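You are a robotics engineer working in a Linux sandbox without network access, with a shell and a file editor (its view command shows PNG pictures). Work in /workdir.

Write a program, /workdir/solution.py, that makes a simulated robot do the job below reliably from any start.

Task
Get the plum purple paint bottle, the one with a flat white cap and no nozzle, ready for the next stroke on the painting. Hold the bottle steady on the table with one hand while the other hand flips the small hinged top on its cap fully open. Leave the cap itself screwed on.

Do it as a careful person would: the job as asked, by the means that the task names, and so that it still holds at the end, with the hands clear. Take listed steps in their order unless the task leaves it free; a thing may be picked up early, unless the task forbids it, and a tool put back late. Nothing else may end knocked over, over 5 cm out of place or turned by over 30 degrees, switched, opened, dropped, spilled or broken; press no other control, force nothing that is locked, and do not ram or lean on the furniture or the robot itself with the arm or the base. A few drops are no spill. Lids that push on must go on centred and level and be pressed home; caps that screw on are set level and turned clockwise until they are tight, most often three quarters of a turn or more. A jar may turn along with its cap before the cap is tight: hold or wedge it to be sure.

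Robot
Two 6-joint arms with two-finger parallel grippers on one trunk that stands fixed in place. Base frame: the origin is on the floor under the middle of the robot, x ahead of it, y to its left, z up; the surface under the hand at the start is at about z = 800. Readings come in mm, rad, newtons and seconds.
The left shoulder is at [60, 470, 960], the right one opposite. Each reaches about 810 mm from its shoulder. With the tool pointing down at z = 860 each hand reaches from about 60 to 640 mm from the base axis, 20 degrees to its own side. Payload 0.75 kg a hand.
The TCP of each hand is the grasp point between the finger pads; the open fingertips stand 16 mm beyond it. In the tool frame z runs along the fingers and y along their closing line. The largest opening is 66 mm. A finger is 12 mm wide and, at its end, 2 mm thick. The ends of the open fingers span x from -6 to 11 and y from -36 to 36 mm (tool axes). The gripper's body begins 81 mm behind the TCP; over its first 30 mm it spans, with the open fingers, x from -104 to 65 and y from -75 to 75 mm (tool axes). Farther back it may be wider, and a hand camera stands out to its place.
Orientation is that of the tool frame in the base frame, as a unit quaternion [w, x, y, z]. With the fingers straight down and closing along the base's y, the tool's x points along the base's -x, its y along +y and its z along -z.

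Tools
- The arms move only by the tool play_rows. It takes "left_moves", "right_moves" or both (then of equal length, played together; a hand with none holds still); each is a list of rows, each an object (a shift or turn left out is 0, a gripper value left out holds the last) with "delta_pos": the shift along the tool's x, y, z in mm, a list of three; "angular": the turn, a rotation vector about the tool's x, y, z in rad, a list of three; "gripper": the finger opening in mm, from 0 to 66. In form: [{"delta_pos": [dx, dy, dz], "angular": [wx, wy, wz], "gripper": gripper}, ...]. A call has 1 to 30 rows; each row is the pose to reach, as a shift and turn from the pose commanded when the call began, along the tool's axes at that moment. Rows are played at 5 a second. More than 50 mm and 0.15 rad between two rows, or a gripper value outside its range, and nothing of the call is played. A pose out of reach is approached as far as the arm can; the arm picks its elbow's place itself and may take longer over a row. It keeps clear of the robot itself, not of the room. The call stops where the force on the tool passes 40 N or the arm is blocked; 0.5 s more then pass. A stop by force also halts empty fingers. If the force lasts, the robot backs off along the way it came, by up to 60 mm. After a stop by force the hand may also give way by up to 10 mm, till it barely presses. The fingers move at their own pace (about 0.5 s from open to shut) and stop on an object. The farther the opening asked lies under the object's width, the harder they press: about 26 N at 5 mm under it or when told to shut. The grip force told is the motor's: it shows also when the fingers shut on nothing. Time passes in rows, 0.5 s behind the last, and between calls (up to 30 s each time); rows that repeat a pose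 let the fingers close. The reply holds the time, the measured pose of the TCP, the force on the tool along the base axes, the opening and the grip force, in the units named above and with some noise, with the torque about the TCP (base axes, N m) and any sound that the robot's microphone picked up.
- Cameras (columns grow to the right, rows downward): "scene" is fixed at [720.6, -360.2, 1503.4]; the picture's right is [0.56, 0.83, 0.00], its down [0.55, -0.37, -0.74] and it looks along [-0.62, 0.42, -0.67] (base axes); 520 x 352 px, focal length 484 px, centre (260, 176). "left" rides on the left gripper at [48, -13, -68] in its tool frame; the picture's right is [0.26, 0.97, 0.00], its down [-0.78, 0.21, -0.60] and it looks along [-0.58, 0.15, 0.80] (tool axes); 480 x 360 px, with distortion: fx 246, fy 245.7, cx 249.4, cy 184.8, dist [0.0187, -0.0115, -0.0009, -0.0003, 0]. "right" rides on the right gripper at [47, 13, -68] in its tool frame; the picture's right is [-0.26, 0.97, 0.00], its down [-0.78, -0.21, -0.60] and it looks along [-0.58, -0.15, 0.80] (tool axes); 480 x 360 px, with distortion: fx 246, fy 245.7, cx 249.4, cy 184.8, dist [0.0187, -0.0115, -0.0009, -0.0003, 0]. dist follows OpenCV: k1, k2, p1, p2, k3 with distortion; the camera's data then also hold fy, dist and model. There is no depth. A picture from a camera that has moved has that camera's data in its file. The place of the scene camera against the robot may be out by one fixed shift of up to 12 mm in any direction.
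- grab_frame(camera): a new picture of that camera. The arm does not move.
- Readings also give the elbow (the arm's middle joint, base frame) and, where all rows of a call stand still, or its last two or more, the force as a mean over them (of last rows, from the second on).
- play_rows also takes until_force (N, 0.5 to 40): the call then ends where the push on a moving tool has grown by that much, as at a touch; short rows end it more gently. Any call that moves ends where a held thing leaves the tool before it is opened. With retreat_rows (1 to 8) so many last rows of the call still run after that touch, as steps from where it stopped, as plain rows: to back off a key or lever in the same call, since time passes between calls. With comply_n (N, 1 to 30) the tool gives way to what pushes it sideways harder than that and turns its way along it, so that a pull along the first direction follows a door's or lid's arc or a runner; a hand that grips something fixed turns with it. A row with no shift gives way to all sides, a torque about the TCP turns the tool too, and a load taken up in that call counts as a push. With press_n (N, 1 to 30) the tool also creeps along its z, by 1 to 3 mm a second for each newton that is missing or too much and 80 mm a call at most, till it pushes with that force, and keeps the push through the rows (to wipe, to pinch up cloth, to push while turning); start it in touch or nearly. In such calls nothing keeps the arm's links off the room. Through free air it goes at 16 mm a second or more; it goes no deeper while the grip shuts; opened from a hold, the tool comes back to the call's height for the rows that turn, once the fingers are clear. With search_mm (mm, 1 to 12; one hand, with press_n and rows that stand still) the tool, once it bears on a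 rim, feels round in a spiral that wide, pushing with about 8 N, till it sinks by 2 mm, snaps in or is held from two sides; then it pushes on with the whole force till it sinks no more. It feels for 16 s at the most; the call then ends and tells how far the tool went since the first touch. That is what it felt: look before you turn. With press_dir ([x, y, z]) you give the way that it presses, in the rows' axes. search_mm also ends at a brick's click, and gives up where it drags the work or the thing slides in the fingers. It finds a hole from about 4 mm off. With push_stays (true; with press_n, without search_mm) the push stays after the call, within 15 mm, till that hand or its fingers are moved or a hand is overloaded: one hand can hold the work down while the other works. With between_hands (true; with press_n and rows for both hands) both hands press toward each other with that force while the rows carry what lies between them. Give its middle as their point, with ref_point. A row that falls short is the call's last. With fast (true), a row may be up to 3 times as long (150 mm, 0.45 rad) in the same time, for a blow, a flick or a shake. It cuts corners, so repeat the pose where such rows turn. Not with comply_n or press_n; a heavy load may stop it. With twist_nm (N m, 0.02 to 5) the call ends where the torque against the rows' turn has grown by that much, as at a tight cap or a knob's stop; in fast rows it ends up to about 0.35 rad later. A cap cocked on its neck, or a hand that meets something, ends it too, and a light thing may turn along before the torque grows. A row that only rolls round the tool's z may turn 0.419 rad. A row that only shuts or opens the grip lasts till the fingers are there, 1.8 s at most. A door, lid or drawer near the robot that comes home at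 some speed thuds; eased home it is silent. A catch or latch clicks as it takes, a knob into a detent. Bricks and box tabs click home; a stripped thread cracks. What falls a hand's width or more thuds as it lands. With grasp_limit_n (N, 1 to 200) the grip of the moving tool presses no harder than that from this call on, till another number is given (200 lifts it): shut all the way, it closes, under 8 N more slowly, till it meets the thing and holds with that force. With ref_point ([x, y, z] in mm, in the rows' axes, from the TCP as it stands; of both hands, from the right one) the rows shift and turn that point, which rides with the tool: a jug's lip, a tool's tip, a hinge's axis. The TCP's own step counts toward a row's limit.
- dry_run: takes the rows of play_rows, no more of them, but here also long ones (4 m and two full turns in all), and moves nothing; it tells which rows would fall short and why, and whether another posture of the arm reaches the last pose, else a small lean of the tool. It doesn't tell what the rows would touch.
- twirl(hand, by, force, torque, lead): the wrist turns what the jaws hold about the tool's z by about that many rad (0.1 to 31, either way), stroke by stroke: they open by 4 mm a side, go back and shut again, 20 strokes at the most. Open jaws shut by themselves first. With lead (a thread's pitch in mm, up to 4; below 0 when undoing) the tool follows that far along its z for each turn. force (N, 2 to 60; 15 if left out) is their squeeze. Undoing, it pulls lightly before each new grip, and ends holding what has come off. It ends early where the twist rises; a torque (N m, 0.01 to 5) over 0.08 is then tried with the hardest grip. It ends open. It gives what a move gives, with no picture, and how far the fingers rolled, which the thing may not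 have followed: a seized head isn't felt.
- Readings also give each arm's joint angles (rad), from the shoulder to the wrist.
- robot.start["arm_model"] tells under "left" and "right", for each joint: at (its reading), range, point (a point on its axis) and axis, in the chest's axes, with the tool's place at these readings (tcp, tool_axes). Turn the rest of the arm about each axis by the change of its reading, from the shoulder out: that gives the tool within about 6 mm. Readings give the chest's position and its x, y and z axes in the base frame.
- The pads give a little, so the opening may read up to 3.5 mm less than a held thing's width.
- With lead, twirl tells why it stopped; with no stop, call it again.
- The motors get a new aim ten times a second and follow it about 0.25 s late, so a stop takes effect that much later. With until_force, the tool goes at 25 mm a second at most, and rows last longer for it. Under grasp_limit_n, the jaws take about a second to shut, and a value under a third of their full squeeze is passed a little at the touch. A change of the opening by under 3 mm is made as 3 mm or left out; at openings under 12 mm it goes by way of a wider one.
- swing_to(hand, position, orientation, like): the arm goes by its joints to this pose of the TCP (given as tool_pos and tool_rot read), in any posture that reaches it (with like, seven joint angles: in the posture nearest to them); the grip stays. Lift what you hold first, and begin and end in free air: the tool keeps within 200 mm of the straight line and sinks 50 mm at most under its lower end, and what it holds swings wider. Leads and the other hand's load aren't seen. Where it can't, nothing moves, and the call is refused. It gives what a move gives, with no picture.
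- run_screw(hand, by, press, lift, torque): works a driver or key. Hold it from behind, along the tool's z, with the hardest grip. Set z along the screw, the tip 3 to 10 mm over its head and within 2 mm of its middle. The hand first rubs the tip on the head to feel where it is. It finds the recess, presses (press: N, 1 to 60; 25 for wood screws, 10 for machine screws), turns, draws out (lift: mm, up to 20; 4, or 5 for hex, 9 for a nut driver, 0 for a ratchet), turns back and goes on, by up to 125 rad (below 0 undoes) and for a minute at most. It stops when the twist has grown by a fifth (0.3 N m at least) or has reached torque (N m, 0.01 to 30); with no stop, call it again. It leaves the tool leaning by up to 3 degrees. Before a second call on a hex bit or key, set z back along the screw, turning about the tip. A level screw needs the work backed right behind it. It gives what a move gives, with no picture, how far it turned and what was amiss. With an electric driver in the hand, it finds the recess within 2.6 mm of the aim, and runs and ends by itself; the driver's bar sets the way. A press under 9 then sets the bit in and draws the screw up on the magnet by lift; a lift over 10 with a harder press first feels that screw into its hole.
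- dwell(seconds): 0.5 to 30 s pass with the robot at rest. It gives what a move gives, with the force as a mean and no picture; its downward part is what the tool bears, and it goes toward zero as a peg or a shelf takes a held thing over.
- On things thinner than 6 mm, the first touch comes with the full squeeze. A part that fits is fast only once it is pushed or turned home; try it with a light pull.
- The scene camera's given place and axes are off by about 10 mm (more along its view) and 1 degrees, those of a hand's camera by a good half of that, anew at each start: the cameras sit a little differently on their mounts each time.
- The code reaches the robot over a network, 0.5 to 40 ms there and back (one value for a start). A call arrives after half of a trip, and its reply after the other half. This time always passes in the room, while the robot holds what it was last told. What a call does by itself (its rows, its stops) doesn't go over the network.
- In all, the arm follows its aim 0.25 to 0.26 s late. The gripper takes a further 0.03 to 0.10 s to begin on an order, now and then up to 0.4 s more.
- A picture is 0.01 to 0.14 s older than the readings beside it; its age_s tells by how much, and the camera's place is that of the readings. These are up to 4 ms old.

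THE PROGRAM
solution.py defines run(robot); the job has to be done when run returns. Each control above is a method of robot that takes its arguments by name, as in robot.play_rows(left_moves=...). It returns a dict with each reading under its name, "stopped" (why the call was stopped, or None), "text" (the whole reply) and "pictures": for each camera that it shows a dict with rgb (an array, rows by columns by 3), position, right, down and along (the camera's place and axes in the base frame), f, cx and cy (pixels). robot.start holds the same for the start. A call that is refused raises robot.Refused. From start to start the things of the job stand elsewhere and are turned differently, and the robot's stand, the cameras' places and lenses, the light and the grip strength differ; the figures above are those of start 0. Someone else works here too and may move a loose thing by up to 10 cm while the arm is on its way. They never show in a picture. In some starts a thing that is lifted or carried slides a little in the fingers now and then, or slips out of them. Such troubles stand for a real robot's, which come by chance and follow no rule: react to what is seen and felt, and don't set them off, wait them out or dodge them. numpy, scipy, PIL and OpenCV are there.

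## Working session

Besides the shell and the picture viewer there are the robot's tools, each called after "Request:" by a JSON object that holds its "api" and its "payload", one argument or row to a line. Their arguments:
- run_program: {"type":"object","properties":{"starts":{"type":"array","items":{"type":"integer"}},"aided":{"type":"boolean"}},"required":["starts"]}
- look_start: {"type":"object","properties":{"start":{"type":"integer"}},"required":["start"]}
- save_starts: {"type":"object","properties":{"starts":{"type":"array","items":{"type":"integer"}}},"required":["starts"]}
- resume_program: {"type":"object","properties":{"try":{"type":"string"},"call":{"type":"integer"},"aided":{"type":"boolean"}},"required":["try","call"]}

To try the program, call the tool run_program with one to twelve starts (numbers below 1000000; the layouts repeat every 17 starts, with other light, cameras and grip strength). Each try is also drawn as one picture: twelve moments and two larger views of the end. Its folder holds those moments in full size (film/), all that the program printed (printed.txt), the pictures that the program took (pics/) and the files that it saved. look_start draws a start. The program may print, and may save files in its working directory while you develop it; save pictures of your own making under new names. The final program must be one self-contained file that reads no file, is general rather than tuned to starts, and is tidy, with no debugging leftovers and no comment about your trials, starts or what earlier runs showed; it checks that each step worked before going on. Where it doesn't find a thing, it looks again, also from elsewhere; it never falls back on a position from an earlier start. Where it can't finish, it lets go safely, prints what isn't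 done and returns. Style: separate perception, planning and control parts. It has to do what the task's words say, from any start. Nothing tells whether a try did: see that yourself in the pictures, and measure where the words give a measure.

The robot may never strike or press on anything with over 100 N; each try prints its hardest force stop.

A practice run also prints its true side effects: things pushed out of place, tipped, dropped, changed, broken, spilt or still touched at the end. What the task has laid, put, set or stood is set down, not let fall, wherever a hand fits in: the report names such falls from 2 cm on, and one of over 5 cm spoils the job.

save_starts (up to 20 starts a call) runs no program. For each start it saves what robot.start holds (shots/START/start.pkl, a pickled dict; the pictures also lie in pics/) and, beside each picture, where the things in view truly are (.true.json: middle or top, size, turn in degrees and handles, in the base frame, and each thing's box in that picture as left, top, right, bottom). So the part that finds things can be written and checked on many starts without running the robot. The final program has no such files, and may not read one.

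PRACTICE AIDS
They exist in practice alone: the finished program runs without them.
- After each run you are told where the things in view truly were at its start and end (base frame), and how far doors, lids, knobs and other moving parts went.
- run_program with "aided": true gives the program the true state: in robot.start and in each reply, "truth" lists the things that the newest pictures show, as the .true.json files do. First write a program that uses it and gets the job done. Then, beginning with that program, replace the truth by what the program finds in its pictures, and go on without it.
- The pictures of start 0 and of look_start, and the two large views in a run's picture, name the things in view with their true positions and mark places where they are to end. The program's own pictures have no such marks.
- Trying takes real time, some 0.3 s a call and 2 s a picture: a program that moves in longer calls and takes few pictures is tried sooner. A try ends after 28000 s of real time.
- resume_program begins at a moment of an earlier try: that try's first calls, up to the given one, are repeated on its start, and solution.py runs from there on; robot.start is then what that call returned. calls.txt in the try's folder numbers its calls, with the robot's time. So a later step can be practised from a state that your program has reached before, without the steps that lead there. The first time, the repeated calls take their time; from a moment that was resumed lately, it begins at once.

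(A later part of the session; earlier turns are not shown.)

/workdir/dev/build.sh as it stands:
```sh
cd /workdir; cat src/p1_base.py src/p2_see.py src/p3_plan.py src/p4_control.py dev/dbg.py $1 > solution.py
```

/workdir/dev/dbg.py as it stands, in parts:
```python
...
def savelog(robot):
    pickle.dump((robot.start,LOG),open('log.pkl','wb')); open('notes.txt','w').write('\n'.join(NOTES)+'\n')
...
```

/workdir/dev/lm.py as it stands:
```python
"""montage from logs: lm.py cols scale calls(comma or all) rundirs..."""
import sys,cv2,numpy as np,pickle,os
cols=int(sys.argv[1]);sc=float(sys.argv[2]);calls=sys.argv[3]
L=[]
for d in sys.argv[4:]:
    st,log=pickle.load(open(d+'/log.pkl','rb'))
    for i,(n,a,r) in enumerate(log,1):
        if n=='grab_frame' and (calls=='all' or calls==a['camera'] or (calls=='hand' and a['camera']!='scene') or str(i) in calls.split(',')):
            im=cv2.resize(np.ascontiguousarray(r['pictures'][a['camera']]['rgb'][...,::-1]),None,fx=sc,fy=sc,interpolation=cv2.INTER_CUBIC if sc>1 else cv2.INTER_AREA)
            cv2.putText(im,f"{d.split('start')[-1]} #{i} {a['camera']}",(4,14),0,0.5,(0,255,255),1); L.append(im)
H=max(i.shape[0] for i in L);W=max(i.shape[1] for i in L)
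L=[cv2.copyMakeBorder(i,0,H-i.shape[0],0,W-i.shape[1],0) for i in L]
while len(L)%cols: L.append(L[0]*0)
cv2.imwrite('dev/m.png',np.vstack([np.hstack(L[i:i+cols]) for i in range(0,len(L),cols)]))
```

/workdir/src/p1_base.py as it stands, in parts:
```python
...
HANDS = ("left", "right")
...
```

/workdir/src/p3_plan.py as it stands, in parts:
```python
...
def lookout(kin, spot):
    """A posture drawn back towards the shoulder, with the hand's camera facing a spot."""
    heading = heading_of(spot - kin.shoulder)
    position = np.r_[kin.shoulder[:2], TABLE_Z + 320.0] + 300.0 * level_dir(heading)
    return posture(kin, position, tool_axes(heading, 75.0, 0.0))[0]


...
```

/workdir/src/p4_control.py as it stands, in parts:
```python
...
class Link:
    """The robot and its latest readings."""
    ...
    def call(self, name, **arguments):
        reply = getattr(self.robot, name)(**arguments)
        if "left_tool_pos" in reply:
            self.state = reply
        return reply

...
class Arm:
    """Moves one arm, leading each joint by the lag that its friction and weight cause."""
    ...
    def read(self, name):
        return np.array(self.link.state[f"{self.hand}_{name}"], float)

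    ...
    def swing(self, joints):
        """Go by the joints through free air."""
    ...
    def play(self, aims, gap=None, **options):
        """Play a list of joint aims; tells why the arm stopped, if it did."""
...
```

```bash
cd /workdir && for s in 0 1; do grep -v holder runs/007_start$s/notes.txt | cut -c1-200; echo; done; python dev/lm.py 6 0.62 all runs/007_start1
```

```text
0 right 51.93 -55.17 -141.84 skew -13.77
1 swing1 l [ 231.   222.4 1121.7] err [-0.4 -1.3  1.7] F [6.3, -10.7, 9.0] gap 66.0 0.1 lag [ -4 -27   0   6   1  -9  -9]  
2 swing1 r [ 266.2 -250.6 1121.4] err [1.3 0.4 1.4] F [9.1, 7.6, 8.0] gap 66.0 0.0 lag [  3 -28   0   5  -1  -8  -8]  
6 swing1 r [ 430.6  -51.7 1044.9] err [-2.2 -4.   4.8] F [-10.3, -12.2, -3.3] gap 66.0 0.2 lag [  2  -3   0 -16  -2  -6   0]  
7 see top right [431.5 -67.  968.9] [ 0.1 -1.5] 0.88 1.0
7    TRUE lid -0.0 ([435.0, -69.0, 880.0], -51.0, 0) ([435.0, -69.0, 956.0], -51.0)
8 swing1 l [ 337.3   70.1 1031.5] err [-0.7 -0.5 11.5] F [0.2, -2.2, 7.5] gap 66.0 0.0 lag [ -1  -1   0   3   5 -11  -1]  
9 hold l [360.8  40.3 894.3] err [ 0.1  2.6 -0.7] F [-6.3, 9.0, 7.3] gap 66.0 0.1 lag [  2  -4   0 -20   1  -1  -2]  
11 lag [[-3, -38, 0, -16, -4, -7, 2], [2, 1, 0, 0, -3, -1, 5]]
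12 see  left [421.8 -75.8 969.8] [-4.3  2.1] 0.94 0.83
12    TRUE lid -0.0 ([435.0, -69.0, 880.0], -51.0, 0) ([435.0, -69.0, 956.0], -51.0)
13 hold l [389.8 -24.4 894.8] err [-0.5  0.8 -0.3] F [-6.5, 13.5, 4.9] gap 66.0 0.0 lag [  3   4   0 -19   0  -4  -2]  
14 see  left [425.4 -75.7 970.3] [-3.2 -0.3] 0.98 0.8
14    TRUE lid -0.0 ([435.0, -69.0, 880.0], -51.0, 0) ([435.0, -69.0, 956.0], -51.0)
17 hold l [412.4 -52.  893. ] err [-0.1 -1.3 -2.4] F [9.1, -13.6, -9.3] gap 66.0 0.1 lag [  2 -49   0   7   4  -2   0]  
18 see  left [426.5 -75.6 970. ] [-3.  -0.5] 1.0 0.75
18    TRUE lid -0.0 ([435.0, -69.0, 880.0], -51.0, 0) ([435.0, -69.0, 956.0], -51.0)
18 offset [-9.6  2.3 27.5]
21 hold l [430.2 -76.  892.3] err [ 0.6 -0.7 -3.1] F [10.1, -17.8, -9.5] gap 66.0 0.0 lag [  0 -62   0  16   9  -8  -5]  
22 see  left [428.5 -76.8 971. ] [-2.3 -1.5] 0.33 0.76
22    TRUE lid -0.0 ([435.0, -69.0, 880.0], -51.0, 0) ([435.0, -69.0, 956.0], -51.0)
22 offset [-3.5  2.  -1.2]
23 grip l [430.9 -74.5 893.3] err None F [7.4, -10.4, -3.2] gap 52.8 18.1 lag [  1 -59   0  11  -1  -5   5]  
24 see  left [427.3 -76.2 970.8] [-2.6 -1.4] 0.39 0.8
24    TRUE lid -0.0 ([434.0, -69.0, 880.0], -51.0, 0) ([434.0, -69.0, 957.0], -51.0)
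24 offset [-2.5 -0.1 -0.9]
25 bear l [431.1 -74.2 893.3] err None F [1.6, -0.7, 7.7] gap 52.8 17.5 lag [  0 -12   0  11  -6  -4   3]  
26 see top right [430.6 -66.7 969.6] [ 0.1 -1.1] 0.88 0.89
26    TRUE lid -0.0 ([434.0, -69.0, 880.0], -51.0, 0) ([434.0, -69.0, 957.0], -51.0)
29 swing3 r [ 373.9 -128.1 1062.6] err [-1.7 -0.6 12.6] F [-1.8, -0.7, 3.1] gap 66.0 0.0 lag [  0   3   0  -1   9  -2 -10]  
32 lag [[-8, -34, 0, -13, -17, -10, 14], [5, -3, 0, 5, 5, 4, -6]]
32 pre r [ 372.2 -130.4  984.4] err [ -3.3  -3.8 -20.6] F [1.7, 0.4, 5.4] gap 66.0 0.1 lag [ 5 -3  0  5  5  4 -6]  
33 see  right [431.2 -67.1 970. ] [ 1.4 -1.6] 0.86 0.52
33    TRUE lid -0.0 ([434.0, -69.0, 880.0], -51.0, 0) ([434.0, -69.0, 956.0], -51.0)
35 pre r [397.5 -97.4 994.7] err [-0.5  0.9  1. ] F [-8.1, -9.8, 2.3] gap 66.0 0.1 lag [  8   2   0 -13  21  -9 -15]  
36 see  right [430.5 -66.9 970.2] [ 1.6 -1.3] 0.93 0.48
36    TRUE lid -0.0 ([434.0, -69.0, 880.0], -51.0, 0) ([434.0, -69.0, 956.0], -51.0)
37 pre r [405.3 -87.1 992.8] err [-0.6  0.1 -1.1] F [-7.8, -9.4, 1.3] gap 66.0 0.1 lag [  4   2   0 -15   6   0  -7]  
38 see  right [430.3 -67.  970.1] [ 1.3 -1.3] 0.96 0.41
38    TRUE lid -0.0 ([434.0, -69.0, 880.0], -51.0, 0) ([434.0, -69.0, 956.0], -51.0)
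38 nail [ 23.5  -0.6 -13. ]
39 flip r [414.9 -82.1 990.9] err [ 0.5 -1.7 -2.8] F [-13.3, -11.1, 2.7] gap 66.0 0.0 lag [ -2   0   0 -17   1   2  -3]  
39 nail (12.0, -12.0) [ 12.8   2.2 -14.8]
40    TRUE lid -0.0 ([435.0, -68.0, 880.0], -51.0, 1) ([436.0, -68.0, 957.0], -51.0)
41 flip r [413.  -79.8 996.7] err [-2.1  0.6 -9. ] F [-0.9, -3.9, -13.4] gap 66.0 0.0 lag [  3 -47   0 -20 -12   3   8]  
41 nail (11.5, 0.0) [13.2 -0.8 -9.2]
42    TRUE lid -0.0 ([435.0, -68.0, 880.0], -51.0, 1) ([436.0, -67.0, 957.0], -51.0)
43 flip r [ 425.1  -76.8 1016.9] err [ 3.  -1.3 -2.8] F [-7.8, -9.2, 0.0] gap 66.0 0.0 lag [  0  -6   0 -11  -3   4   4]  
43 nail (3.0, 14.0) [ 1.4  3.7 11.3]
44    TRUE lid 45.5 ([435.0, -68.0, 880.0], -51.0, 0) ([435.0, -68.0, 956.0], -51.0)
45 flip r [ 428.6  -67.8 1018.1] err [-0.6  2.2 -2.6] F [-8.2, -12.1, 0.5] gap 66.0 0.0 lag [  2  -4   0 -10  -2  -2   2]  
45 nail (-6.0, 15.0) [-6.7 -1.7 12.3]
46    TRUE lid 63.7 ([435.0, -68.0, 880.0], -51.0, 0) ([435.0, -68.0, 956.0], -51.0)
47 flip r [ 439.8  -63.3 1016. ] err [ 1.2 -0.8 -4.6] F [-9.9, -7.9, 0.6] gap 66.0 0.0 lag [ -1  -5   0 -13  13   0  -9]  
47 nail (-18.0, 15.0) [-18.2   2.2  10.4]
48    TRUE lid 99.6 ([435.0, -68.0, 880.0], -51.0, 0) ([435.0, -68.0, 956.0], -51.0)
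49 flip r [ 446.   -55.4 1017.2] err [-0.5  0.9 -2.9] F [-8.9, -10.7, 0.8] gap 66.0 0.1 lag [  4  -4   0 -15   7   4   3]  
49 nail (-28.0, 14.5) [-28.2  -0.6  11.5]
50    TRUE lid 129.5 ([435.0, -68.0, 880.0], -51.0, 0) ([435.0, -69.0, 956.0], -51.0)
51 flip r [ 448.   -53.4 1017.1] err [-1.6  0.5 -2.5] F [-13.4, -10.3, 1.2] gap 66.0 0.0 lag [ -9   1   0 -17  -3   0  -2]  
51 nail (-32, 14) [-30.9  -0.8  11.4]
52    TRUE lid 130.0 ([436.0, -68.0, 880.0], -51.0, 1) ([436.0, -68.0, 957.0], -51.0)
53 flip r [ 452.7  -51.1 1017.1] err [-0.   0.3 -1.5] F [-14.1, -11.7, 1.1] gap 66.0 0.1 lag [ -9   0   0 -14   8  -2  -5]  
53 nail (-36, 13) [-36.   -0.2  11.5]
54    TRUE lid 130.0 ([438.0, -67.0, 881.0], -50.0, 2) ([440.0, -65.0, 957.0], -50.0)
55 flip r [ 455.1  -48.4 1016.3] err [-0.8  0.5 -1.3] F [-14.4, -10.6, 5.1] gap 65.6 0.1 lag [ -6   0   0 -16   2   4  -5]  
55 nail (-40, 12) [-39.9  -0.2  10.7]
56    TRUE lid 130.0 ([439.0, -66.0, 881.0], -50.0, 3) ([443.0, -63.0, 957.0], -50.0)
57 out r [ 432.7  -68.4 1023.2] err [ 0.2 -0.8 -4.5] F [12.0, 10.0, -4.6] gap 66.0 0.2 lag [  5 -39   0   2   3   1  -3]  
58 see  right [434.9 -63.1 970. ] [ 1.5 -1.2] 1.0 0.86
58    TRUE lid 130.0 ([437.0, -67.0, 881.0], -51.0, 1) ([439.0, -66.0, 957.0], -51.0)
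59 out r [ 398.   -95.7 1027.4] err [-1.6  2.3 -0.3] F [11.3, 10.6, -3.2] gap 66.0 0.1 lag [ -4 -41   0   2 -22  -3  20]  
60 see  right [434.7 -63.1 969.8] [ 2.5 -0.4] 1.0 0.47
60    TRUE lid 130.0 ([437.0, -67.0, 881.0], -51.0, 1) ([438.0, -66.0, 957.0], -51.0)
61 out r [ 376.3 -123.3 1007.6] err [-2.  -0.4  1.8] F [10.1, 11.6, -4.3] gap 66.0 0.0 lag [ -4 -31   0  -1   8  -7 -14]  
62 see  right [431.4 -66.2 972.4] [ 1.9 -1.4] 0.91 0.54
62    TRUE lid 130.0 ([437.0, -67.0, 881.0], -51.0, 1) ([438.0, -67.0, 957.0], -51.0)
67 swing3 r [ 432.6  -51.3 1046.2] err [-0.2 -3.6  6.1] F [-8.1, -11.9, -3.0] gap 66.0 0.1 lag [  1  -1   0 -15   3   2  -1]  
68 see top right [435.2 -64.6 948.6] [ 8.3 -3. ] 0.69 0.65
68    TRUE lid 130.0 ([436.0, -68.0, 881.0], -51.0, 1) ([438.0, -67.0, 957.0], -51.0)
69 open l [432.  -73.7 891.5] err None F [1.0, 0.4, 3.5] gap 66.0 0.0 lag [  1 -16   0  12 -12  -1  14]  
70    TRUE lid 130.0 ([435.0, -68.0, 880.0], -51.0, 0) ([435.0, -68.0, 956.0], -51.0)
71 away l [390.8 -15.6 895.2] err [-1.2  0.6  3.7] F [8.9, -12.7, -9.5] gap 66.0 0.1 lag [ -6 -49   0   7 -17  -6  16]  
72 see  left [425.5 -76.  970.5] [-2.8 -0.9] 0.43 0.83
72    TRUE lid 130.0 ([435.0, -68.0, 880.0], -51.0, 0) ([435.0, -68.0, 956.0], -51.0)
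74 see  left [ 481.6 -144.6  951.8] [2.4 0.6] 0.89 0.01
74    TRUE lid 130.0 ([435.0, -68.0, 880.0], -51.0, 0) ([435.0, -68.0, 956.0], -51.0)
75 swing1 l [ 231.5  224.8 1116.6] err [ 0.1  1.1 -3.4] F [0.9, -1.1, -8.2] gap 66.0 0.0 lag [ -3 -25   0 -12   2   2  -1]  
76 swing1 r [ 267.4 -249.5 1120.6] err [2.5 1.5 0.6] F [7.4, 9.9, 6.2] gap 66.0 0.1 lag [ -1 -25   0   1  -2   4   7]  
79    TRUE lid 130.0 ([435.0, -68.0, 880.0], -51.0, 0) ([435.0, -68.0, 956.0], -51.0)

0 left -76.23 87.21 30.96 skew -72.8
1 swing1 r [ 298.2 -287.6 1122.1] err [-0.8  1.1  2.1] F [8.0, 7.7, 8.6] gap 66.0 0.2 lag [ -4 -22   0   2  -1  -6  -7]  
2 swing1 l [ 248.   235.5 1122. ] err [ 0.1 -0.5  2. ] F [6.1, -9.8, 8.0] gap 66.0 0.1 lag [ -4 -21   0   1   4  -3  -6]  
6 swing1 l [ 528.5 -135.7 1053.3] err [ 0.2  2.9 -1.9] F [-14.2, 19.8, -1.5] gap 66.0 0.0 lag [  3  -2   0 -42  -2   5  -8]  
7 see top left [ 524.6 -120.7  979.4] [-1.1  4.9] 0.76 0.89
7    TRUE lid -0.0 ([529.0, -114.0, 880.0], 122.0, 0) ([529.0, -114.0, 956.0], 122.0)
8 swing1 r [ 516.4 -283.  1024. ] err [-4.2  0.8  3.9] F [-16.7, 0.7, 0.3] gap 66.0 0.0 lag [ -3  -5   0 -10  15  -3 -10]  
10 hold r [ 521.9 -243.8  894.3] err [-0.8  0.  -0.7] F [-15.1, -1.1, 4.8] gap 66.0 0.1 lag [  8  -5   0 -16  13   5   3]  
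12 lag [[2, -44, 0, -9, 5, -6, -4], [7, -9, 0, 5, 12, 0, 1]]
13 see  right [ 520.2 -112.1  972.1] [ 0.1 -3.6] 0.8 0.81
13    TRUE lid -0.0 ([529.0, -114.0, 880.0], 122.0, 0) ([529.0, -114.0, 956.0], 122.0)
14 hold r [ 515.4 -171.7  896.6] err [-1.5  0.5 -0.7] F [-1.6, -1.1, -7.1] gap 66.0 0.1 lag [  5 -40   0 -17   9  -2  -1]  
15 see  right [ 522.4 -109.4  970.5] [-0.4 -2.4] 1.0 0.7
15    TRUE lid -0.0 ([529.0, -114.0, 880.0], 122.0, 0) ([529.0, -114.0, 956.0], 122.0)
18 hold r [ 520.9 -135.3  893.7] err [-0.6  0.9 -1.9] F [16.7, 4.2, -8.1] gap 66.0 0.1 lag [ -2 -46   0   5   7  -2  -3]  
19 see  right [ 523.7 -109.   971.1] [-0.2 -1.2] 1.0 0.77
19    TRUE lid -0.0 ([529.0, -114.0, 880.0], 122.0, 0) ([529.0, -114.0, 956.0], 122.0)
19 offset [-9.6 -1.6 26.4]
22 hold r [ 522.1 -106.5  893.9] err [-0.8 -0.3 -1.7] F [4.0, 2.9, 3.0] gap 66.0 0.0 lag [-4 -8  0 -2  2  4  5]  
23 see  right [ 524.9 -109.8  972.2] [ 0.3 -2.2] 0.0 0.79
23    TRUE lid -0.0 ([529.0, -114.0, 880.0], 122.0, 0) ([529.0, -114.0, 956.0], 122.0)
23 offset [-3.2 -2.4 -1.1]
24 grip r [ 521.5 -107.7  892.4] err None F [-1.6, 0.7, 5.9] gap 53.4 19.6 lag [-2 -8  0 -5  4  3 -1]  
25 see  right [ 519.8 -108.5  974.6] [-1.5 -0.7] 0.0 0.98
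25    TRUE lid -0.0 ([526.0, -114.0, 881.0], 122.0, 1) ([524.0, -114.0, 957.0], 122.0)
25 offset [-7.  -0.2 -1.7]
26 bear r [ 521.6 -107.8  892.3] err None F [4.0, 1.0, 3.1] gap 53.4 19.5 lag [ -1 -12   0  -1   3  -1  -1]  
27 see top left [ 519.1 -120.5  978. ] [-1.8  4.4] 0.77 0.91
27    TRUE lid -0.0 ([526.0, -114.0, 881.0], 122.0, 1) ([524.0, -114.0, 957.0], 122.0)
30 swing3 l [ 530.2  -48.6 1068.5] err [-1.1  0.7 10.9] F [-0.7, 0.9, 2.2] gap 66.0 0.1 lag [-1 -6  0 -3  5  2  3]  
33 lag [[-3, -56, 0, -15, -4, 1, 3], [1, -11, 0, 2, 5, 3, 3]]
33 pre l [521.1 -59.6 988.5] err [-11.7  -6.8 -24.2] F [2.4, -2.7, 3.7] gap 66.0 0.0 lag [  1 -11   0   2   5   3   3]  
34 see  left [ 529.8 -109.5  970.3] [-0.8  1.4] 0.83 0.54
34    TRUE lid -0.0 ([526.0, -114.0, 881.0], 122.0, 1) ([525.0, -114.0, 957.0], 122.0)
36 pre l [552.1 -77.8 993.1] err [ 0.  -0.8 -0.2] F [-19.5, 15.7, 2.0] gap 66.0 0.0 lag [ -3 -12   0  -9   3  -5  -1]  
37 see  left [ 528.9 -111.5  973.1] [-0.9  1.3] 0.84 0.41
37    TRUE lid -0.0 ([526.0, -114.0, 881.0], 122.0, 1) ([525.0, -114.0, 957.0], 122.0)
40 pre l [551.9 -91.2 996.2] err [-2.7  1.3  0.1] F [23.7, -18.3, -4.2] gap 66.0 0.1 lag [  1 -40   0 -27  -2   3   6]  
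41 see  left [ 528.2 -112.5  976.3] [-0.3  1.6] 0.85 0.52
41    TRUE lid -0.0 ([526.0, -114.0, 881.0], 122.0, 1) ([525.0, -114.0, 957.0], 122.0)
41 nail [ 22.4   3.4 -14.8]
42 flip l [546.3 -96.5 998.6] err [ 2.   2.7 -0.6] F [24.2, -18.3, -4.6] gap 66.0 0.1 lag [  6 -54   0   0  12  -4  -5]  
42 nail (12.0, -12.0) [ 15.1   1.6 -12.5]
43    TRUE lid -0.0 ([526.0, -114.0, 881.0], 122.0, 1) ([525.0, -114.0, 957.0], 122.0)
44 flip l [ 546.2  -97.1 1014.4] err [2.3 2.1 3.2] F [-0.5, 0.3, -7.6] gap 66.0 0.1 lag [  4 -51   0 -22   6  -2   1]  
44 nail (11.5, 0.0) [14.7  0.4  3.2]
45    TRUE lid 15.3 ([526.0, -114.0, 881.0], 122.0, 1) ([525.0, -114.0, 957.0], 122.0)
46 flip l [ 538.7 -100.  1026.6] err [2.2 3.1 1.3] F [23.2, -18.8, -4.1] gap 66.0 0.0 lag [  7 -52   0  -1   5  -5  -3]  
46 nail (3.0, 14.0) [ 6.4  1.6 15.4]
47    TRUE lid 39.6 ([526.0, -114.0, 881.0], 122.0, 1) ([524.0, -114.0, 957.0], 122.0)
48 flip l [ 531.5 -104.7 1032.6] err [2.7 3.  6.2] F [15.7, -11.0, -2.5] gap 65.8 0.1 lag [  7 -49   0   9  18  -4 -19]  
48 nail (-6.0, 15.0) [-2.1  0.9 21.3]
49    TRUE lid 59.1 ([526.0, -114.0, 881.0], 122.0, 1) ([525.0, -114.0, 957.0], 122.0)
50 flip l [ 518.8 -112.5 1035.5] err [0.3 1.4 9. ] F [20.7, -16.2, -0.7] gap 65.7 0.0 lag [  3 -43   0  -1  -3   3   2]  
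50 nail (-18.0, 15.0) [-17.1   0.4  24.1]
51    TRUE lid 89.2 ([526.0, -114.0, 881.0], 122.0, 1) ([525.0, -114.0, 957.0], 122.0)
52 flip l [ 509.5 -117.9 1026.4] err [-0.4  1.2  0.3] F [18.7, -15.4, -4.6] gap 66.0 0.0 lag [  3 -51   0  -6   1  -3  -1]  
52 nail (-28.0, 14.5) [-27.9   1.3  14.9]
53    TRUE lid 119.4 ([526.0, -114.0, 881.0], 122.0, 1) ([525.0, -114.0, 957.0], 122.0)
54 flip l [ 506.9 -120.3 1026.6] err [0.4 0.8 1. ] F [16.7, -15.2, -2.7] gap 66.0 0.0 lag [  4 -50   0   5  10  -6  -7]  
54 nail (-32, 14) [-31.3   0.6  15. ]
55    TRUE lid 125.5 ([526.0, -114.0, 881.0], 122.0, 1) ([525.0, -114.0, 957.0], 122.0)
56 flip l [ 505.  -121.4 1025.8] err [2.  1.8 1.2] F [21.2, -18.5, -4.5] gap 66.0 0.0 lag [  5 -55   0   7  20  -4 -18]  
56 nail (-36, 13) [-33.4   0.7  14.2]
57    TRUE lid 130.0 ([526.0, -114.0, 881.0], 122.0, 1) ([525.0, -114.0, 957.0], 122.0)
58 flip l [ 504.1 -121.6 1026. ] err [4.5 3.7 2.3] F [21.7, -18.2, -2.9] gap 66.0 0.0 lag [  9 -53   0   8  28  -2 -23]  
58 nail (-40, 12) [-34.1   0.9  14.4]
59    TRUE lid 130.0 ([526.0, -114.0, 881.0], 122.0, 1) ([525.0, -114.0, 957.0], 122.0)
60 out l [ 526.7 -109.5 1031.6] err [ 1.4  0.1 -1.8] F [-18.7, 15.1, 0.5] gap 66.0 0.0 lag [ -1 -11   0 -14  -3   1   2]  
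61 see  left [ 529.  -114.3  968.8] [1.8 1.6] 0.83 0.22
61    TRUE lid 130.0 ([526.0, -114.0, 881.0], 122.0, 1) ([525.0, -114.0, 957.0], 122.0)
62 out l [ 547.   -80.5 1032.4] err [-0.4 -0.9 -0.7] F [22.0, -20.6, -3.2] gap 66.0 0.1 lag [ -3 -59   0   8  12   2  -8]  
63 see  left [ 528.8 -113.4  975.1] [ 1.  -0.4] 0.75 0.74
63    TRUE lid 130.0 ([526.0, -114.0, 881.0], 122.0, 1) ([525.0, -114.0, 957.0], 122.0)
64 out l [ 543.9  -49.2 1012.1] err [0.9 0.3 1. ] F [20.2, -16.0, -4.2] gap 66.0 0.0 lag [ -1 -59   0  14  24   0 -18]  
65 see  left [ 530.  -110.2  972.4] [-0.6  1. ] 0.88 0.58
65    TRUE lid 130.0 ([526.0, -114.0, 881.0], 122.0, 1) ([525.0, -114.0, 957.0], 122.0)
70 swing3 l [ 528.4 -135.1 1070.9] err [ 0.1  3.5 15.7] F [-11.2, 15.2, -3.2] gap 66.0 0.0 lag [  4  -1   0 -22  -1   8   1]  
71 see top left [ 520.  -119.9  971.8] [-1.3  4.2] 0.95 0.87
71    TRUE lid 130.0 ([526.0, -114.0, 881.0], 122.0, 1) ([525.0, -114.0, 957.0], 122.0)
72 open r [ 521.1 -107.8  891. ] err None F [3.2, -0.3, 2.5] gap 66.0 0.1 lag [ -1 -13   0  -4  -1  -2   2]  
73    TRUE lid 130.0 ([527.0, -114.0, 880.0], 122.0, 0) ([527.0, -114.0, 956.0], 122.0)
74 away r [ 518.9 -179.2  892.3] err [ 1.2 -1.5  1.3] F [15.6, 4.6, -8.4] gap 66.0 0.0 lag [ -1 -40   0  -4   0   8  -3]  
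75 see  right [ 520.3 -110.6  971.3] [-0.1 -1.8] 0.56 0.71
75    TRUE lid 130.0 ([527.0, -114.0, 880.0], 122.0, 0) ([527.0, -114.0, 956.0], 122.0)
77 see  right [ 515.9 -108.1  968. ] [1.2 6.7] 0.65 0.51
77    TRUE lid 130.0 ([527.0, -114.0, 880.0], 122.0, 0) ([527.0, -114.0, 956.0], 122.0)
78 swing1 r [ 299.6 -288.  1124. ] err [0.6 0.7 4. ] F [10.5, 5.3, 5.6] gap 66.0 0.1 lag [  5 -25   0   2  -5  -1   0]  
79 swing1 l [ 247.   234.4 1124.2] err [-0.9 -1.6  4.2] F [6.4, -9.2, 6.3] gap 66.0 0.1 lag [ -4 -21   0  -3   3   9  -1]  
82    TRUE lid 130.0 ([527.0, -114.0, 880.0], 122.0, 0) ([527.0, -114.0, 956.0], 122.0)
```

View /workdir/dev/m.png

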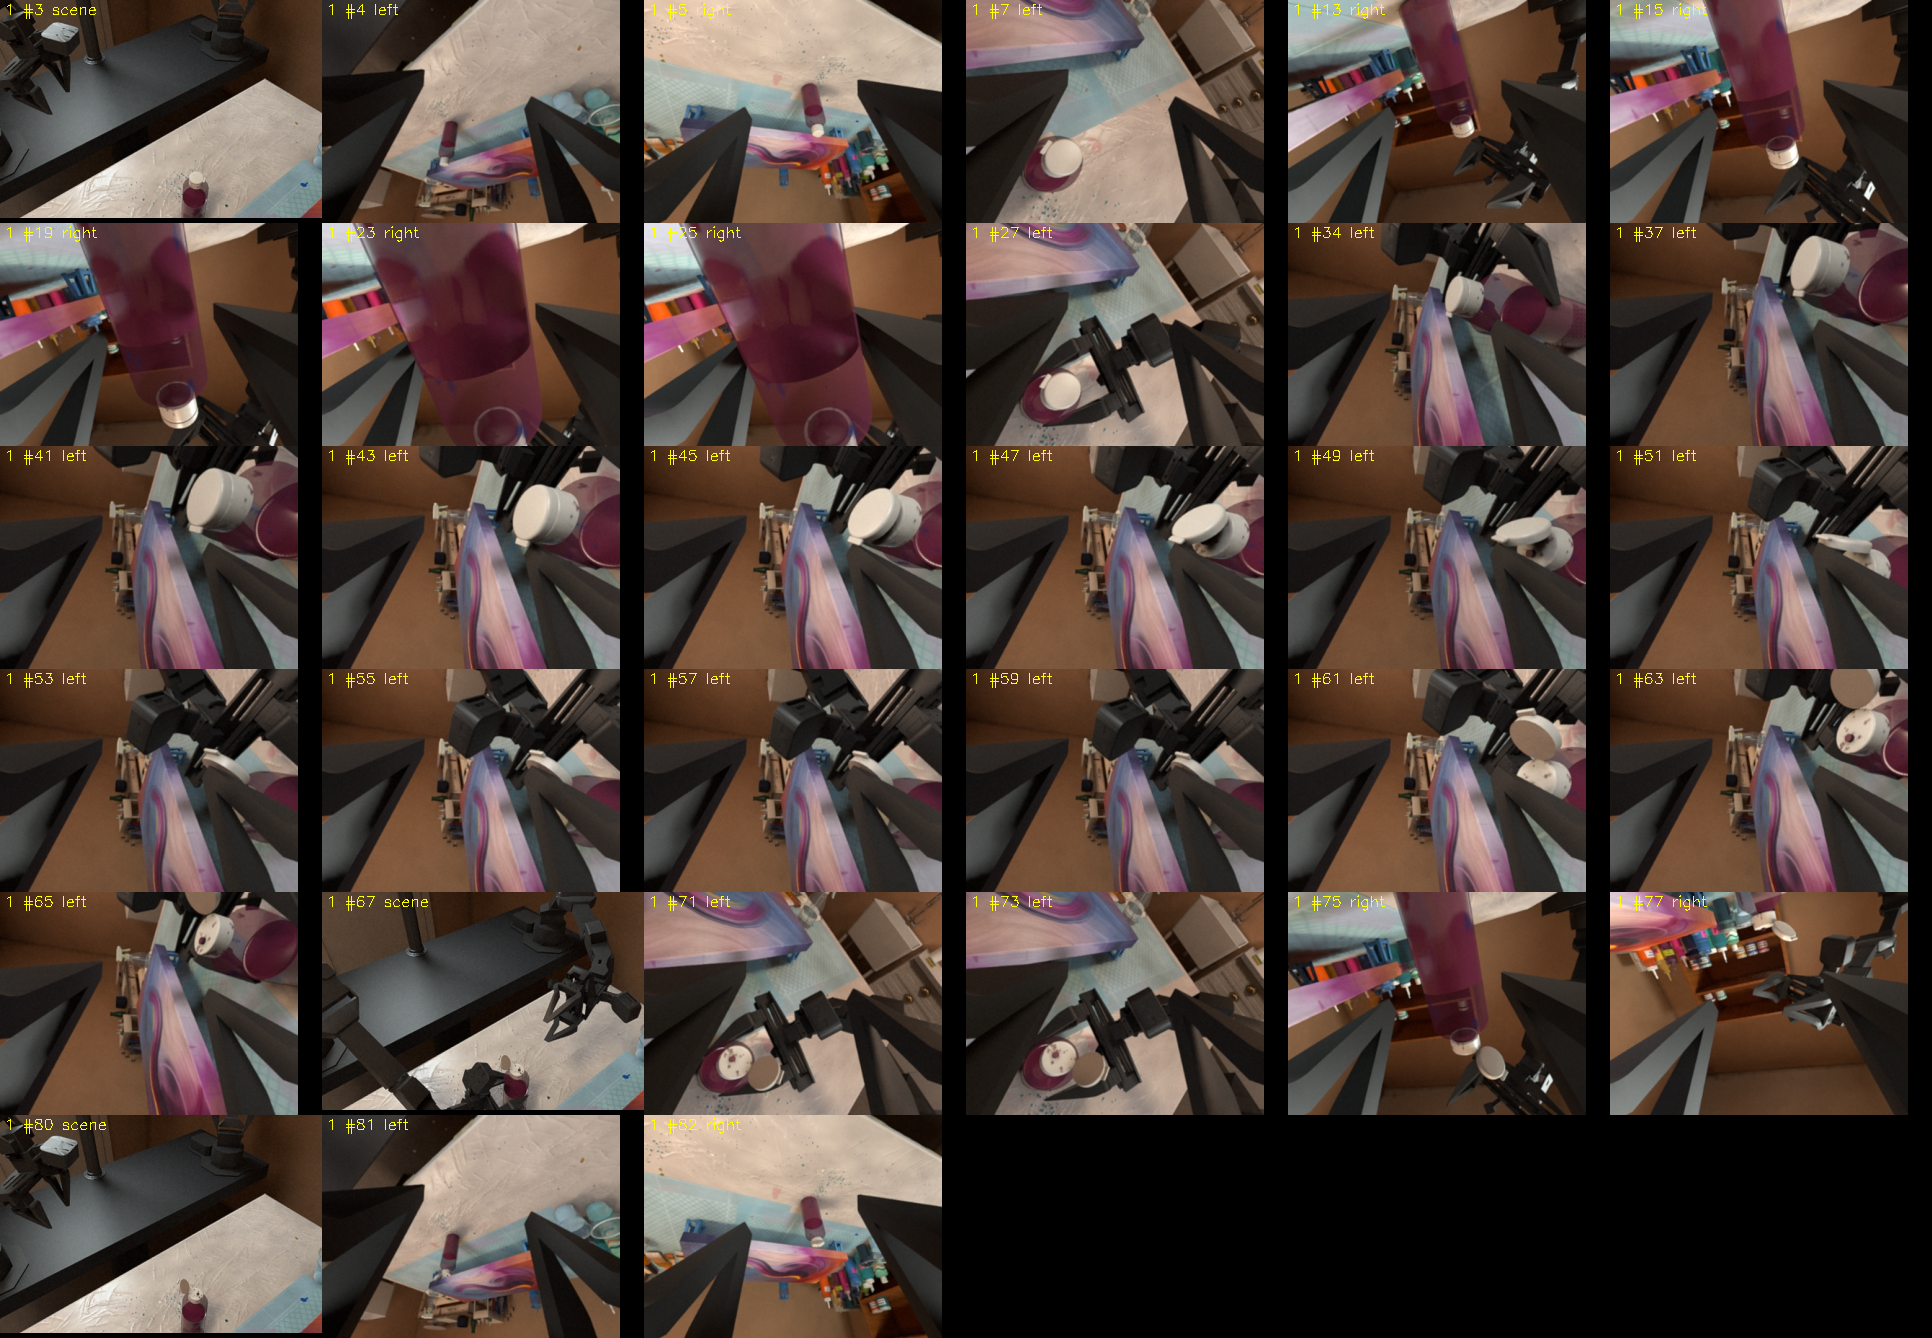

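```bash
cd /workdir && cat > dev/e6.py <<'EOF'
def run(robot):
    link=Link(robot);arms={h:Arm(link,h) for h in HANDS}
    try:
        c=np.array([529,-114,967.])
        for A in arms.values(): A.swing(lookout(A.kin,c))
        A=arms['left']
        out={}
        for name,q in (('far',np.radians([41,45,0,41,80,35,4.])),('near',np.radians([44,5,0,110,-14,-32,100.]))):
            A.swing(q);base=A.aim.copy()
            seq=list(np.arange(0,-60,-6))+list(np.arange(-60,60,6))+list(np.arange(60,-30,-6))
            for js in ([1],[3],[0,4,5,6]):
                rec=[]
                m=np.zeros(7);m[js]=1
                if len(js)>1: m[0]=0.4;m*=0.6
                for s in seq:
                    A.play([base+m*s/1000]);rec.append((A.aim.copy(),A.joints,A.read('joint angles')))
                link.call('dwell',seconds=5);rec.append((A.aim.copy(),A.joints,A.read('joint angles')))
                A.play([base]);out[name,tuple(js)]=(base,rec)
        pickle.dump(out,open('id.pkl','wb'))
    finally:
        savelog(robot)
EOF
sh dev/build.sh dev/e6.py
```

```text
(no output)
```

Request:
{"api": "run_program", "payload": {
  "starts": [1],
  "aided": true
}}

```text
start 1: the program ran to its end; ended at 251 s after 286 calls; force stops 0; side effects: none; picture: runs/008_start1/film.png
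truly, at the start (base frame, mm): plum paint bottle middle [529.0, -114.0, 880.0], turned 122.0 degrees; plum flip top middle [529.0, -114.0, 967.0], turned to -0.0 degrees (shut 0.0, open 130.0); plum bottle cap middle [529.0, -114.0, 956.0], turned 122.0 degrees
truly, at the end (base frame, mm): plum paint bottle middle [529.0, -114.0, 880.0], turned 122.0 degrees; plum flip top middle [529.0, -114.0, 967.0], turned to -0.0 degrees (shut 0.0, open 130.0); plum bottle cap middle [529.0, -114.0, 956.0], turned 122.0 degrees; sky blue cup lid middle [631.0, 284.0, 894.0], turned -90.0 degrees; sky blue paint cup middle [631.0, 284.0, 847.0], turned -90.0 degrees; canvas riser middle [726.0, 124.0, 830.0], turned -90.0 degrees; viridian cup lid middle [719.0, 282.0, 898.0], turned -50.0 degrees; teal nozzle tip middle [780.0, 311.0, 990.0], turned to -0.0 degrees (shut 0.0, open 130.0); aqua cup lid middle [673.0, 363.0, 886.0], turned 10.0 degrees
truly, parts that move: plum flip top turns from 0 (shut) to 130 (open) degrees: -0 at the start, -0 to -0 on the way, -0 at the end; teal nozzle tip turns from 0 (shut) to 130 (open) degrees: -0 at the start, -0 to -0 on the way, -0 at the end
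```

```bash
cd /workdir && python - <<'EOF'
import pickle,numpy as np
np.set_printoptions(linewidth=250)
o=pickle.load(open('runs/008_start1/id.pkl','rb'))
for (name,js),(base,rec) in o.items():
    A=np.array([r[0] for r in rec])-base;Q=np.array([r[1] for r in rec])-base
    print(name,js)
    for j in js:
        print(' cmd',j,' '.join('%4d'%x for x in (A[:,j]*1000).round()))
        print(' got',j,' '.join('%4d'%x for x in (Q[:,j]*1000).round()))
    if len(js)==1:
        k=4-js[0];print(' oth',k,' '.join('%4d'%x for x in (Q[:,k]*1000).round()))
EOF
```

```text
far (1,)
 cmd 1    0   -6  -12  -18  -24  -30  -36  -42  -48  -54  -60  -54  -48  -42  -36  -30  -24  -18  -12   -6    0    6   12   18   24   30   36   42   48   54   60   54   48   42   36   30   24   18   12    6    0   -6  -12  -18  -24  -24
 got 1    9    8    8    7   10   11    9   -3   -2   -4  -11  -10   -9  -11  -11  -12   -9   -7   -8   -3    3   15   22   24   31   34   43   50   53   63   66   64   65   66   65   66   66   65   64   65   61   53   49   42   40   35
 oth 3   11   12   13    9    1    7   12   23   17   17   19   17   27   31   30   14    4    5   12   15   15   11    8   10   11   13    7   16   13   10    8   14   10    2    4   -2   -6   -4  -13  -15  -10   -9   -5   -2  -11   -9
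far (3,)
 cmd 3    0   -6  -12  -18  -24  -30  -36  -42  -48  -54  -60  -54  -48  -42  -36  -30  -24  -18  -12   -6    0    6   12   18   24   30   36   42   48   54   60   54   48   42   36   30   24   18   12    6    0   -6  -12  -18  -24  -24
 got 3  -13  -13  -17  -25  -38  -37  -43  -47  -51  -53  -57  -59  -56  -55  -50  -35  -31  -17  -20  -13   -6   -1    7    3   13   17   19   38   44   48   47   53   40   41   40   33   28   23   13    4    2   -1  -19  -22  -25  -32
 oth 1   35   35   32   34   30   30   32   32   31   32   30   31   30   30   33   32   32   33   36   35   34   36   33   35   36   36   36   40   38   36   39   37   37   38   36   34   36   34   36   33   34   32   31   32   30   31
far (0, 4, 5, 6)
 cmd 0    0   -1   -3   -4   -6   -7   -9  -10  -12  -13  -14  -13  -12  -10   -9   -7   -6   -4   -3   -1    0    1    3    4    6    7    9   10   12   13   14   13   12   10    9    7    6    4    3    1    0   -1   -3   -4   -6   -6
 got 0    0    0    0   -2   -5   -5   -7   -7   -9  -10  -13  -13  -14  -13  -12  -10   -9   -9   -7   -4   -3   -1    1    2    3    3    6    6    9   10   13   13   14   13   12    8    6    6    4    1    0    1    0   -1   -2   -3
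 cmd 4    0   -4   -7  -11  -14  -18  -22  -25  -29  -32  -36  -32  -29  -25  -22  -18  -14  -11   -7   -4    0    4    7   11   14   18   22   25   29   32   36   32   29   25   22   18   14   11    7    4    0   -4   -7  -11  -14  -14
 got 4    2  -11  -16  -19  -30  -32  -37  -40  -51  -46  -36  -38  -41  -44  -21  -33  -38  -16  -16  -26  -14    0   -8   14    1    6    1    1   26   23   26   25   24   17    8    2  -10  -17  -15  -16  -13  -26  -25  -19  -39  -39
 cmd 5    0   -4   -7  -11  -14  -18  -22  -25  -29  -32  -36  -32  -29  -25  -22  -18  -14  -11   -7   -4    0    4    7   11   14   18   22   25   29   32   36   32   29   25   22   18   14   11    7    4    0   -4   -7  -11  -14  -14
 got 5    2    0   -3   -3   -3   -9  -10  -24  -23  -26  -28  -34  -22  -26  -22  -19  -15  -12  -10   -6    0    3    3    9   14   17   20   24   26   32   29   34   28   27   27   25   27   18   17   16    4    4    0   -5   -6   -6
 cmd 6    0   -4   -7  -11  -14  -18  -22  -25  -29  -32  -36  -32  -29  -25  -22  -18  -14  -11   -7   -4    0    4    7   11   14   18   22   25   29   32   36   32   29   25   22   18   14   11    7    4    0   -4   -7  -11  -14  -14
 got 6   -8    6    5    1    1    1    0   -6    0  -18  -36  -32  -19  -13  -25   -7    3   -5    0   17   15    4   18    3   25   29   41   48   28   39   37   40   30   32   36   36   40   41   29   27   14   25   16    3   15   12
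near (1,)
 cmd 1    0   -6  -12  -18  -24  -30  -36  -42  -48  -54  -60  -54  -48  -42  -36  -30  -24  -18  -12   -6    0    6   12   18   24   30   36   42   48   54   60   54   48   42   36   30   24   18   12    6    0   -6  -12  -18  -24  -24
 got 1   37   29   24   16   14    5   -2   -5  -11  -18  -28  -28  -28  -28  -27  -27  -22  -16  -10   -3    4   10   17   21   25   31   38   40   48   50   57   58   58   58   57   57   56   48   44   34   28   20   18   10    9    6
 oth 3    1    2    3    4    5    5    4    4    5    5    6    6    7    6    7    7    7    7    7    8    8    7    8    7    8    8    8    9   10   10    9   10    9    9    9   10   10   10   10   10   12   13   13   13   11   12
near (3,)
 cmd 3    0   -6  -12  -18  -24  -30  -36  -42  -48  -54  -60  -54  -48  -42  -36  -30  -24  -18  -12   -6    0    6   12   18   24   30   36   42   48   54   60   54   48   42   36   30   24   18   12    6    0   -6  -12  -18  -24  -24
 got 3   12   12   12    4    3   -9  -15  -22  -28  -30  -36  -36  -36  -35  -27  -16  -13  -11   -7    0   11   15   20   25   27   34   40   48   55   63   66   66   65   62   58   51   42   35   29   24   18   12    6    2   -2   -7
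 oth 1    6    6    6    6    6    6    6    6    6    7    7    6    6    7    6    6    8    7    7    7    7    8    8    8    7    9    8    8    9    8    8    9    8    8    8    9    9    8    8    8    8    9    9    9    9    9
near (0, 4, 5, 6)
 cmd 0    0   -1   -3   -4   -6   -7   -9  -10  -12  -13  -14  -13  -12  -10   -9   -7   -6   -4   -3   -1    0    1    3    4    6    7    9   10   12   13   14   13   12   10    9    7    6    4    3    1    0   -1   -3   -4   -6   -6
 got 0    0    0    0   -1   -4   -4   -4   -7  -10  -12  -12  -13  -13  -11  -11  -11   -9   -7   -4   -2   -3   -3   -2    2    4    5    7    8   10   10   10   10   10   10   10   11    9    7    6    5    2    2   -1   -3   -6   -6
 cmd 4    0   -4   -7  -11  -14  -18  -22  -25  -29  -32  -36  -32  -29  -25  -22  -18  -14  -11   -7   -4    0    4    7   11   14   18   22   25   29   32   36   32   29   25   22   18   14   11    7    4    0   -4   -7  -11  -14  -14
 got 4    3    2    3    1  -11  -13  -11  -20  -28  -35  -39  -39  -26  -16  -27  -25  -17  -10   -3   11  -10  -10   -1    9   13   17   25   26   38   20   18   18   17   18   16   17    8    6   14   12    4    0   -9  -15  -21  -18
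 cmd 5    0   -4   -7  -11  -14  -18  -22  -25  -29  -32  -36  -32  -29  -25  -22  -18  -14  -11   -7   -4    0    4    7   11   14   18   22   25   29   32   36   32   29   25   22   18   14   11    7    4    0   -4   -7  -11  -14  -14
 got 5    3    4    0    0   -3  -14  -16  -18  -21  -29  -29  -38  -28  -28  -24  -25  -19  -10   -9  -10   -7    1    3    4   13   14   11   28   28   29   33   33   34   23   23   26   24   19   13    4    5    2   -7   -5  -18  -17
 cmd 6    0   -4   -7  -11  -14  -18  -22  -25  -29  -32  -36  -32  -29  -25  -22  -18  -14  -11   -7   -4    0    4    7   11   14   18   22   25   29   32   36   32   29   25   22   18   14   11    7    4    0   -4   -7  -11  -14  -14
 got 6    0    1  -12  -16  -14  -17  -28  -26  -24  -24  -29  -28  -29  -35  -15  -15  -19  -12  -14  -19    8   16   14   12   11   14   12   17   18   40   43   43   41   35   30   30   27   24    3    1    0   -4    0   -5   -1   -6
```

```bash
cd /workdir && python - <<'EOF'
import pickle,numpy as np
np.set_printoptions(linewidth=250)
o=pickle.load(open('runs/008_start1/id.pkl','rb'))
for (name,js),(base,rec) in o.items():
    if name=='near' and len(js)>1: continue
    A=np.array([r[0] for r in rec])-base;Q=np.array([r[2] for r in rec]);D=np.array([r[1] for r in rec])-Q;Q=Q-base
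    print(name,js,'ik-read mean',(D.mean(0)*1000).round(1),'sd',(D.std(0)*1000).round(1))
    print(' cmd',js[-1],' '.join('%4d'%x for x in (A[:,js[-1]]*1000).round()))
    for j in ((1,3,4,5,6) if name=='far' and js==(1,) else (1,3) if len(js)==1 else (3,4,6)):
        print(' raw',j,' '.join('%4d'%x for x in (Q[:,j]*1000).round()))
st,log=pickle.load(open('runs/008_start1/log.pkl','rb'))
print(log[10][1]);print(log[10][2]['text']);print({k:v for k,v in log[10][2].items() if k.startswith('left')})
EOF
```

```text
far (1,) ik-read mean [-0.7 -1.   0.   1.4  0.6  0.6 -0.9] sd [0.5 1.  0.  2.  2.6 1.1 2.5]
 cmd 1    0   -6  -12  -18  -24  -30  -36  -42  -48  -54  -60  -54  -48  -42  -36  -30  -24  -18  -12   -6    0    6   12   18   24   30   36   42   48   54   60   54   48   42   36   30   24   18   12    6    0   -6  -12  -18  -24  -24
 raw 1    9   11   11    9   11   11   11   -1   -3   -3  -10  -10   -8  -10  -10  -12  -10   -7   -7   -1    4   14   21   25   32   35   42   51   55   63   65   67   67   67   67   67   67   67   65   65   62   53   49   44   41   35
 raw 3   11    9    9    4    2    7    9   20   18   18   16   14   27   30   28   16    4    6   11   14   16   11    9    9   11   11    9   13   13   11    7    7    6    0    0   -3   -7   -7  -12  -15  -12  -10   -7   -7  -12  -12
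 raw 4  -10   -8    2  -15  -12    0    2    5   -3   -1   -1   11   12   14   18   -5   -5    9    4   11    4   -8    0   -5    2    4    4    5    4    0    2   -1  -15  -10  -15  -10  -12  -14  -22  -15  -21  -10  -17  -10  -19  -14
 raw 5    6    1    1    3    4    4    4    1    3    3    3    4   -3   -4   -4   -4    3    4   -3   -3   -3   -4   -3   -3   -3   -3   -3   -3   -3   -3   -3   -3   -3    6    4    6    6    4    4    4    4    4    4    4    6    6
 raw 6    5    7   -4   19   10    0    0  -11    3    0    0  -16  -16  -19  -21    0    2  -11   -9  -18   -4    9   -4    2   -4   -9  -12   -9   -9    2   -7   -2   14   10   19    3    7   12   24   16   24   10   19    9   23   14
far (3,) ik-read mean [-0.8 -1.2  0.   1.5 -0.1  0.1 -0.4] sd [0.4 1.2 0.  2.2 2.4 1.4 2.7]
 cmd 3    0   -6  -12  -18  -24  -30  -36  -42  -48  -54  -60  -54  -48  -42  -36  -30  -24  -18  -12   -6    0    6   12   18   24   30   36   42   48   54   60   54   48   42   36   30   24   18   12    6    0   -6  -12  -18  -24  -24
 raw 1   35   35   34   34   34   34   34   32   32   32   32   32   32   32   34   34   34   35   35   35   35   37   37   35   37   37   37   39   39   39   39   39   39   37   37   37   37   35   35   34   34   34   32   32   32   32
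 raw 3  -12  -14  -21  -24  -42  -42  -45  -47  -52  -52  -59  -59  -59  -59  -49  -38  -35  -21  -17  -14   -8   -1    2    4   13   14   16   39   42   42   49   51   37   42   39   30   28   21   16    2    2   -3  -21  -22  -26  -33
far (0, 4, 5, 6) ik-read mean [-0.7 -1.3  0.   1.2 -0.   0.5  0. ] sd [0.6 1.1 0.  2.2 2.7 1.3 2.7]
 cmd 6    0   -4   -7  -11  -14  -18  -22  -25  -29  -32  -36  -32  -29  -25  -22  -18  -14  -11   -7   -4    0    4    7   11   14   18   22   25   29   32   36   32   29   25   22   18   14   11    7    4    0   -4   -7  -11  -14  -14
 raw 3    9    2    0    0   -7  -10  -10   -7   -8  -10  -10   -1   -1   -1    0    2    2    4    4    0   -1   -1   -1    9   13    6   -7   -7   -3   -1   -1   -1   -3   -1   -1   -5  -10  -14  -15  -15  -14  -12  -12  -12  -14  -17
 raw 4    7   -8  -14  -24  -31  -33  -36  -38  -50  -43  -42  -38  -43  -42  -21  -31  -35  -17  -21  -28   -7    0   -8   16    4    7    0    4   26   23   25   25   25   18    7    4  -10  -19  -17  -15  -12  -22  -26  -24  -35  -40
 raw 6  -12    5    3    5    3    2    0   -7   -2  -21  -32  -32  -16  -16  -26   -7    0   -4    3   17    7    3   19    0   21   28   45   45   29   38   40   40   31   29   35   35   40   45   31   28   12   21   17    9   10   14
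near (1,) ik-read mean [-0.1 -0.9  0.   0.8 -0.   0.  -0.3] sd [0.8 0.7 0.  0.8 2.3 1.5 2.4]
 cmd 1    0   -6  -12  -18  -24  -30  -36  -42  -48  -54  -60  -54  -48  -42  -36  -30  -24  -18  -12   -6    0    6   12   18   24   30   36   42   48   54   60   54   48   42   36   30   24   18   12    6    0   -6  -12  -18  -24  -24
 raw 1   37   30   25   16   16    6   -1   -5  -10  -17  -28  -28  -28  -28  -28  -28  -21  -15  -10   -3    6   11   18   21   25   32   39   42   49   51   58   58   58   58   58   58   58   49   46   35   28   21   18   11    9    6
 raw 3    1    1    4    4    4    4    4    4    4    4    6    6    6    6    6    6    6    6    6    6    8    8    8    8    8    8    8    8    8    8    9    9    9    9    9    9    9    9    9   11   11   13   13   13   13   11
near (3,) ik-read mean [-0.2 -0.7  0.   0.4 -0.2  0.   0.2] sd [0.7 0.7 0.  0.7 2.2 1.2 2.3]
 cmd 3    0   -6  -12  -18  -24  -30  -36  -42  -48  -54  -60  -54  -48  -42  -36  -30  -24  -18  -12   -6    0    6   12   18   24   30   36   42   48   54   60   54   48   42   36   30   24   18   12    6    0   -6  -12  -18  -24  -24
 raw 1    7    7    7    7    7    7    7    7    7    7    7    7    7    7    7    7    7    7    7    7    7    7    7    7    9    9    9    9    9    9    9    9    9    9    9    9    9    9    9    9    9    9    9    9    9    9
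 raw 3   13   13   11    4    1   -8  -15  -22  -27  -31  -36  -36  -36  -34  -27  -17  -13  -12   -6    1   11   15   20   25   25   34   41   48   55   62   65   65   65   62   58   51   41   36   29   23   18   11    6    2   -3   -6
{'left_moves': [{'delta_pos': [0.13685601486395482, -4.312541376184276, -1.0881641229671415], 'angular': [0.004906389516041468, -0.0006977585254956759, 0.003382377116315848]}]}
clock: 11.6
left_tool_pos: [524.9, -83.7, 1152.4]
left_tool_rot: [0.131, -0.048, 0.717, -0.683]
left_ft_force: [17.3, -15.6, 0.4]
left_wrist_torque: [0.05, -0.05, 0.22]
left_finger_gap: 66.0
left_grip_force: 0.1
left_joint angles: [0.716, 0.763, 0.0, 0.73, 1.401, 0.611, 0.059]
left_elbow: [249.0, 306.0, 1136.2]
right_tool_pos: [298.4, -288.7, 1121.5]
right_tool_rot: [0.121, -0.315, 0.94, 0.043]
right_ft_force: [5.7, 5.0, 6.0]
right_wrist_torque: [-0.16, 0.33, -0.04]
right_finger_gap: 66.0
right_grip_force: 0.0
right_joint angles: [0.649, -0.349, 0.0, 1.745, 0.002, 1.489, 0.003]
right_elbow: [23.0, -497.9, 1262.0]
left joints allow a turn about the tool's z of: [3.142, -2.967]
chest position: [0.1, -0.1, 959.9]
chest axes: [[1.0, 0.0, 0.0], [0.0, 1.0, 0.0], [0.0, 0.0, 1.0]]
{'left_tool_pos': [524.9, -83.7, 1152.4], 'left_tool_rot': [0.131, -0.048, 0.717, -0.683], 'left_ft_force': [17.3, -15.6, 0.4], 'left_wrist_torque': [0.05, -0.05, 0.22], 'left_finger_gap': 66.0, 'left_grip_force': 0.1, 'left_joint angles': [0.716, 0.763, 0.0, 0.73, 1.401, 0.611, 0.059], 'left_elbow': [249.0, 306.0, 1136.2], "left joints allow a turn about the tool's z of": [3.142, -2.967]}
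```

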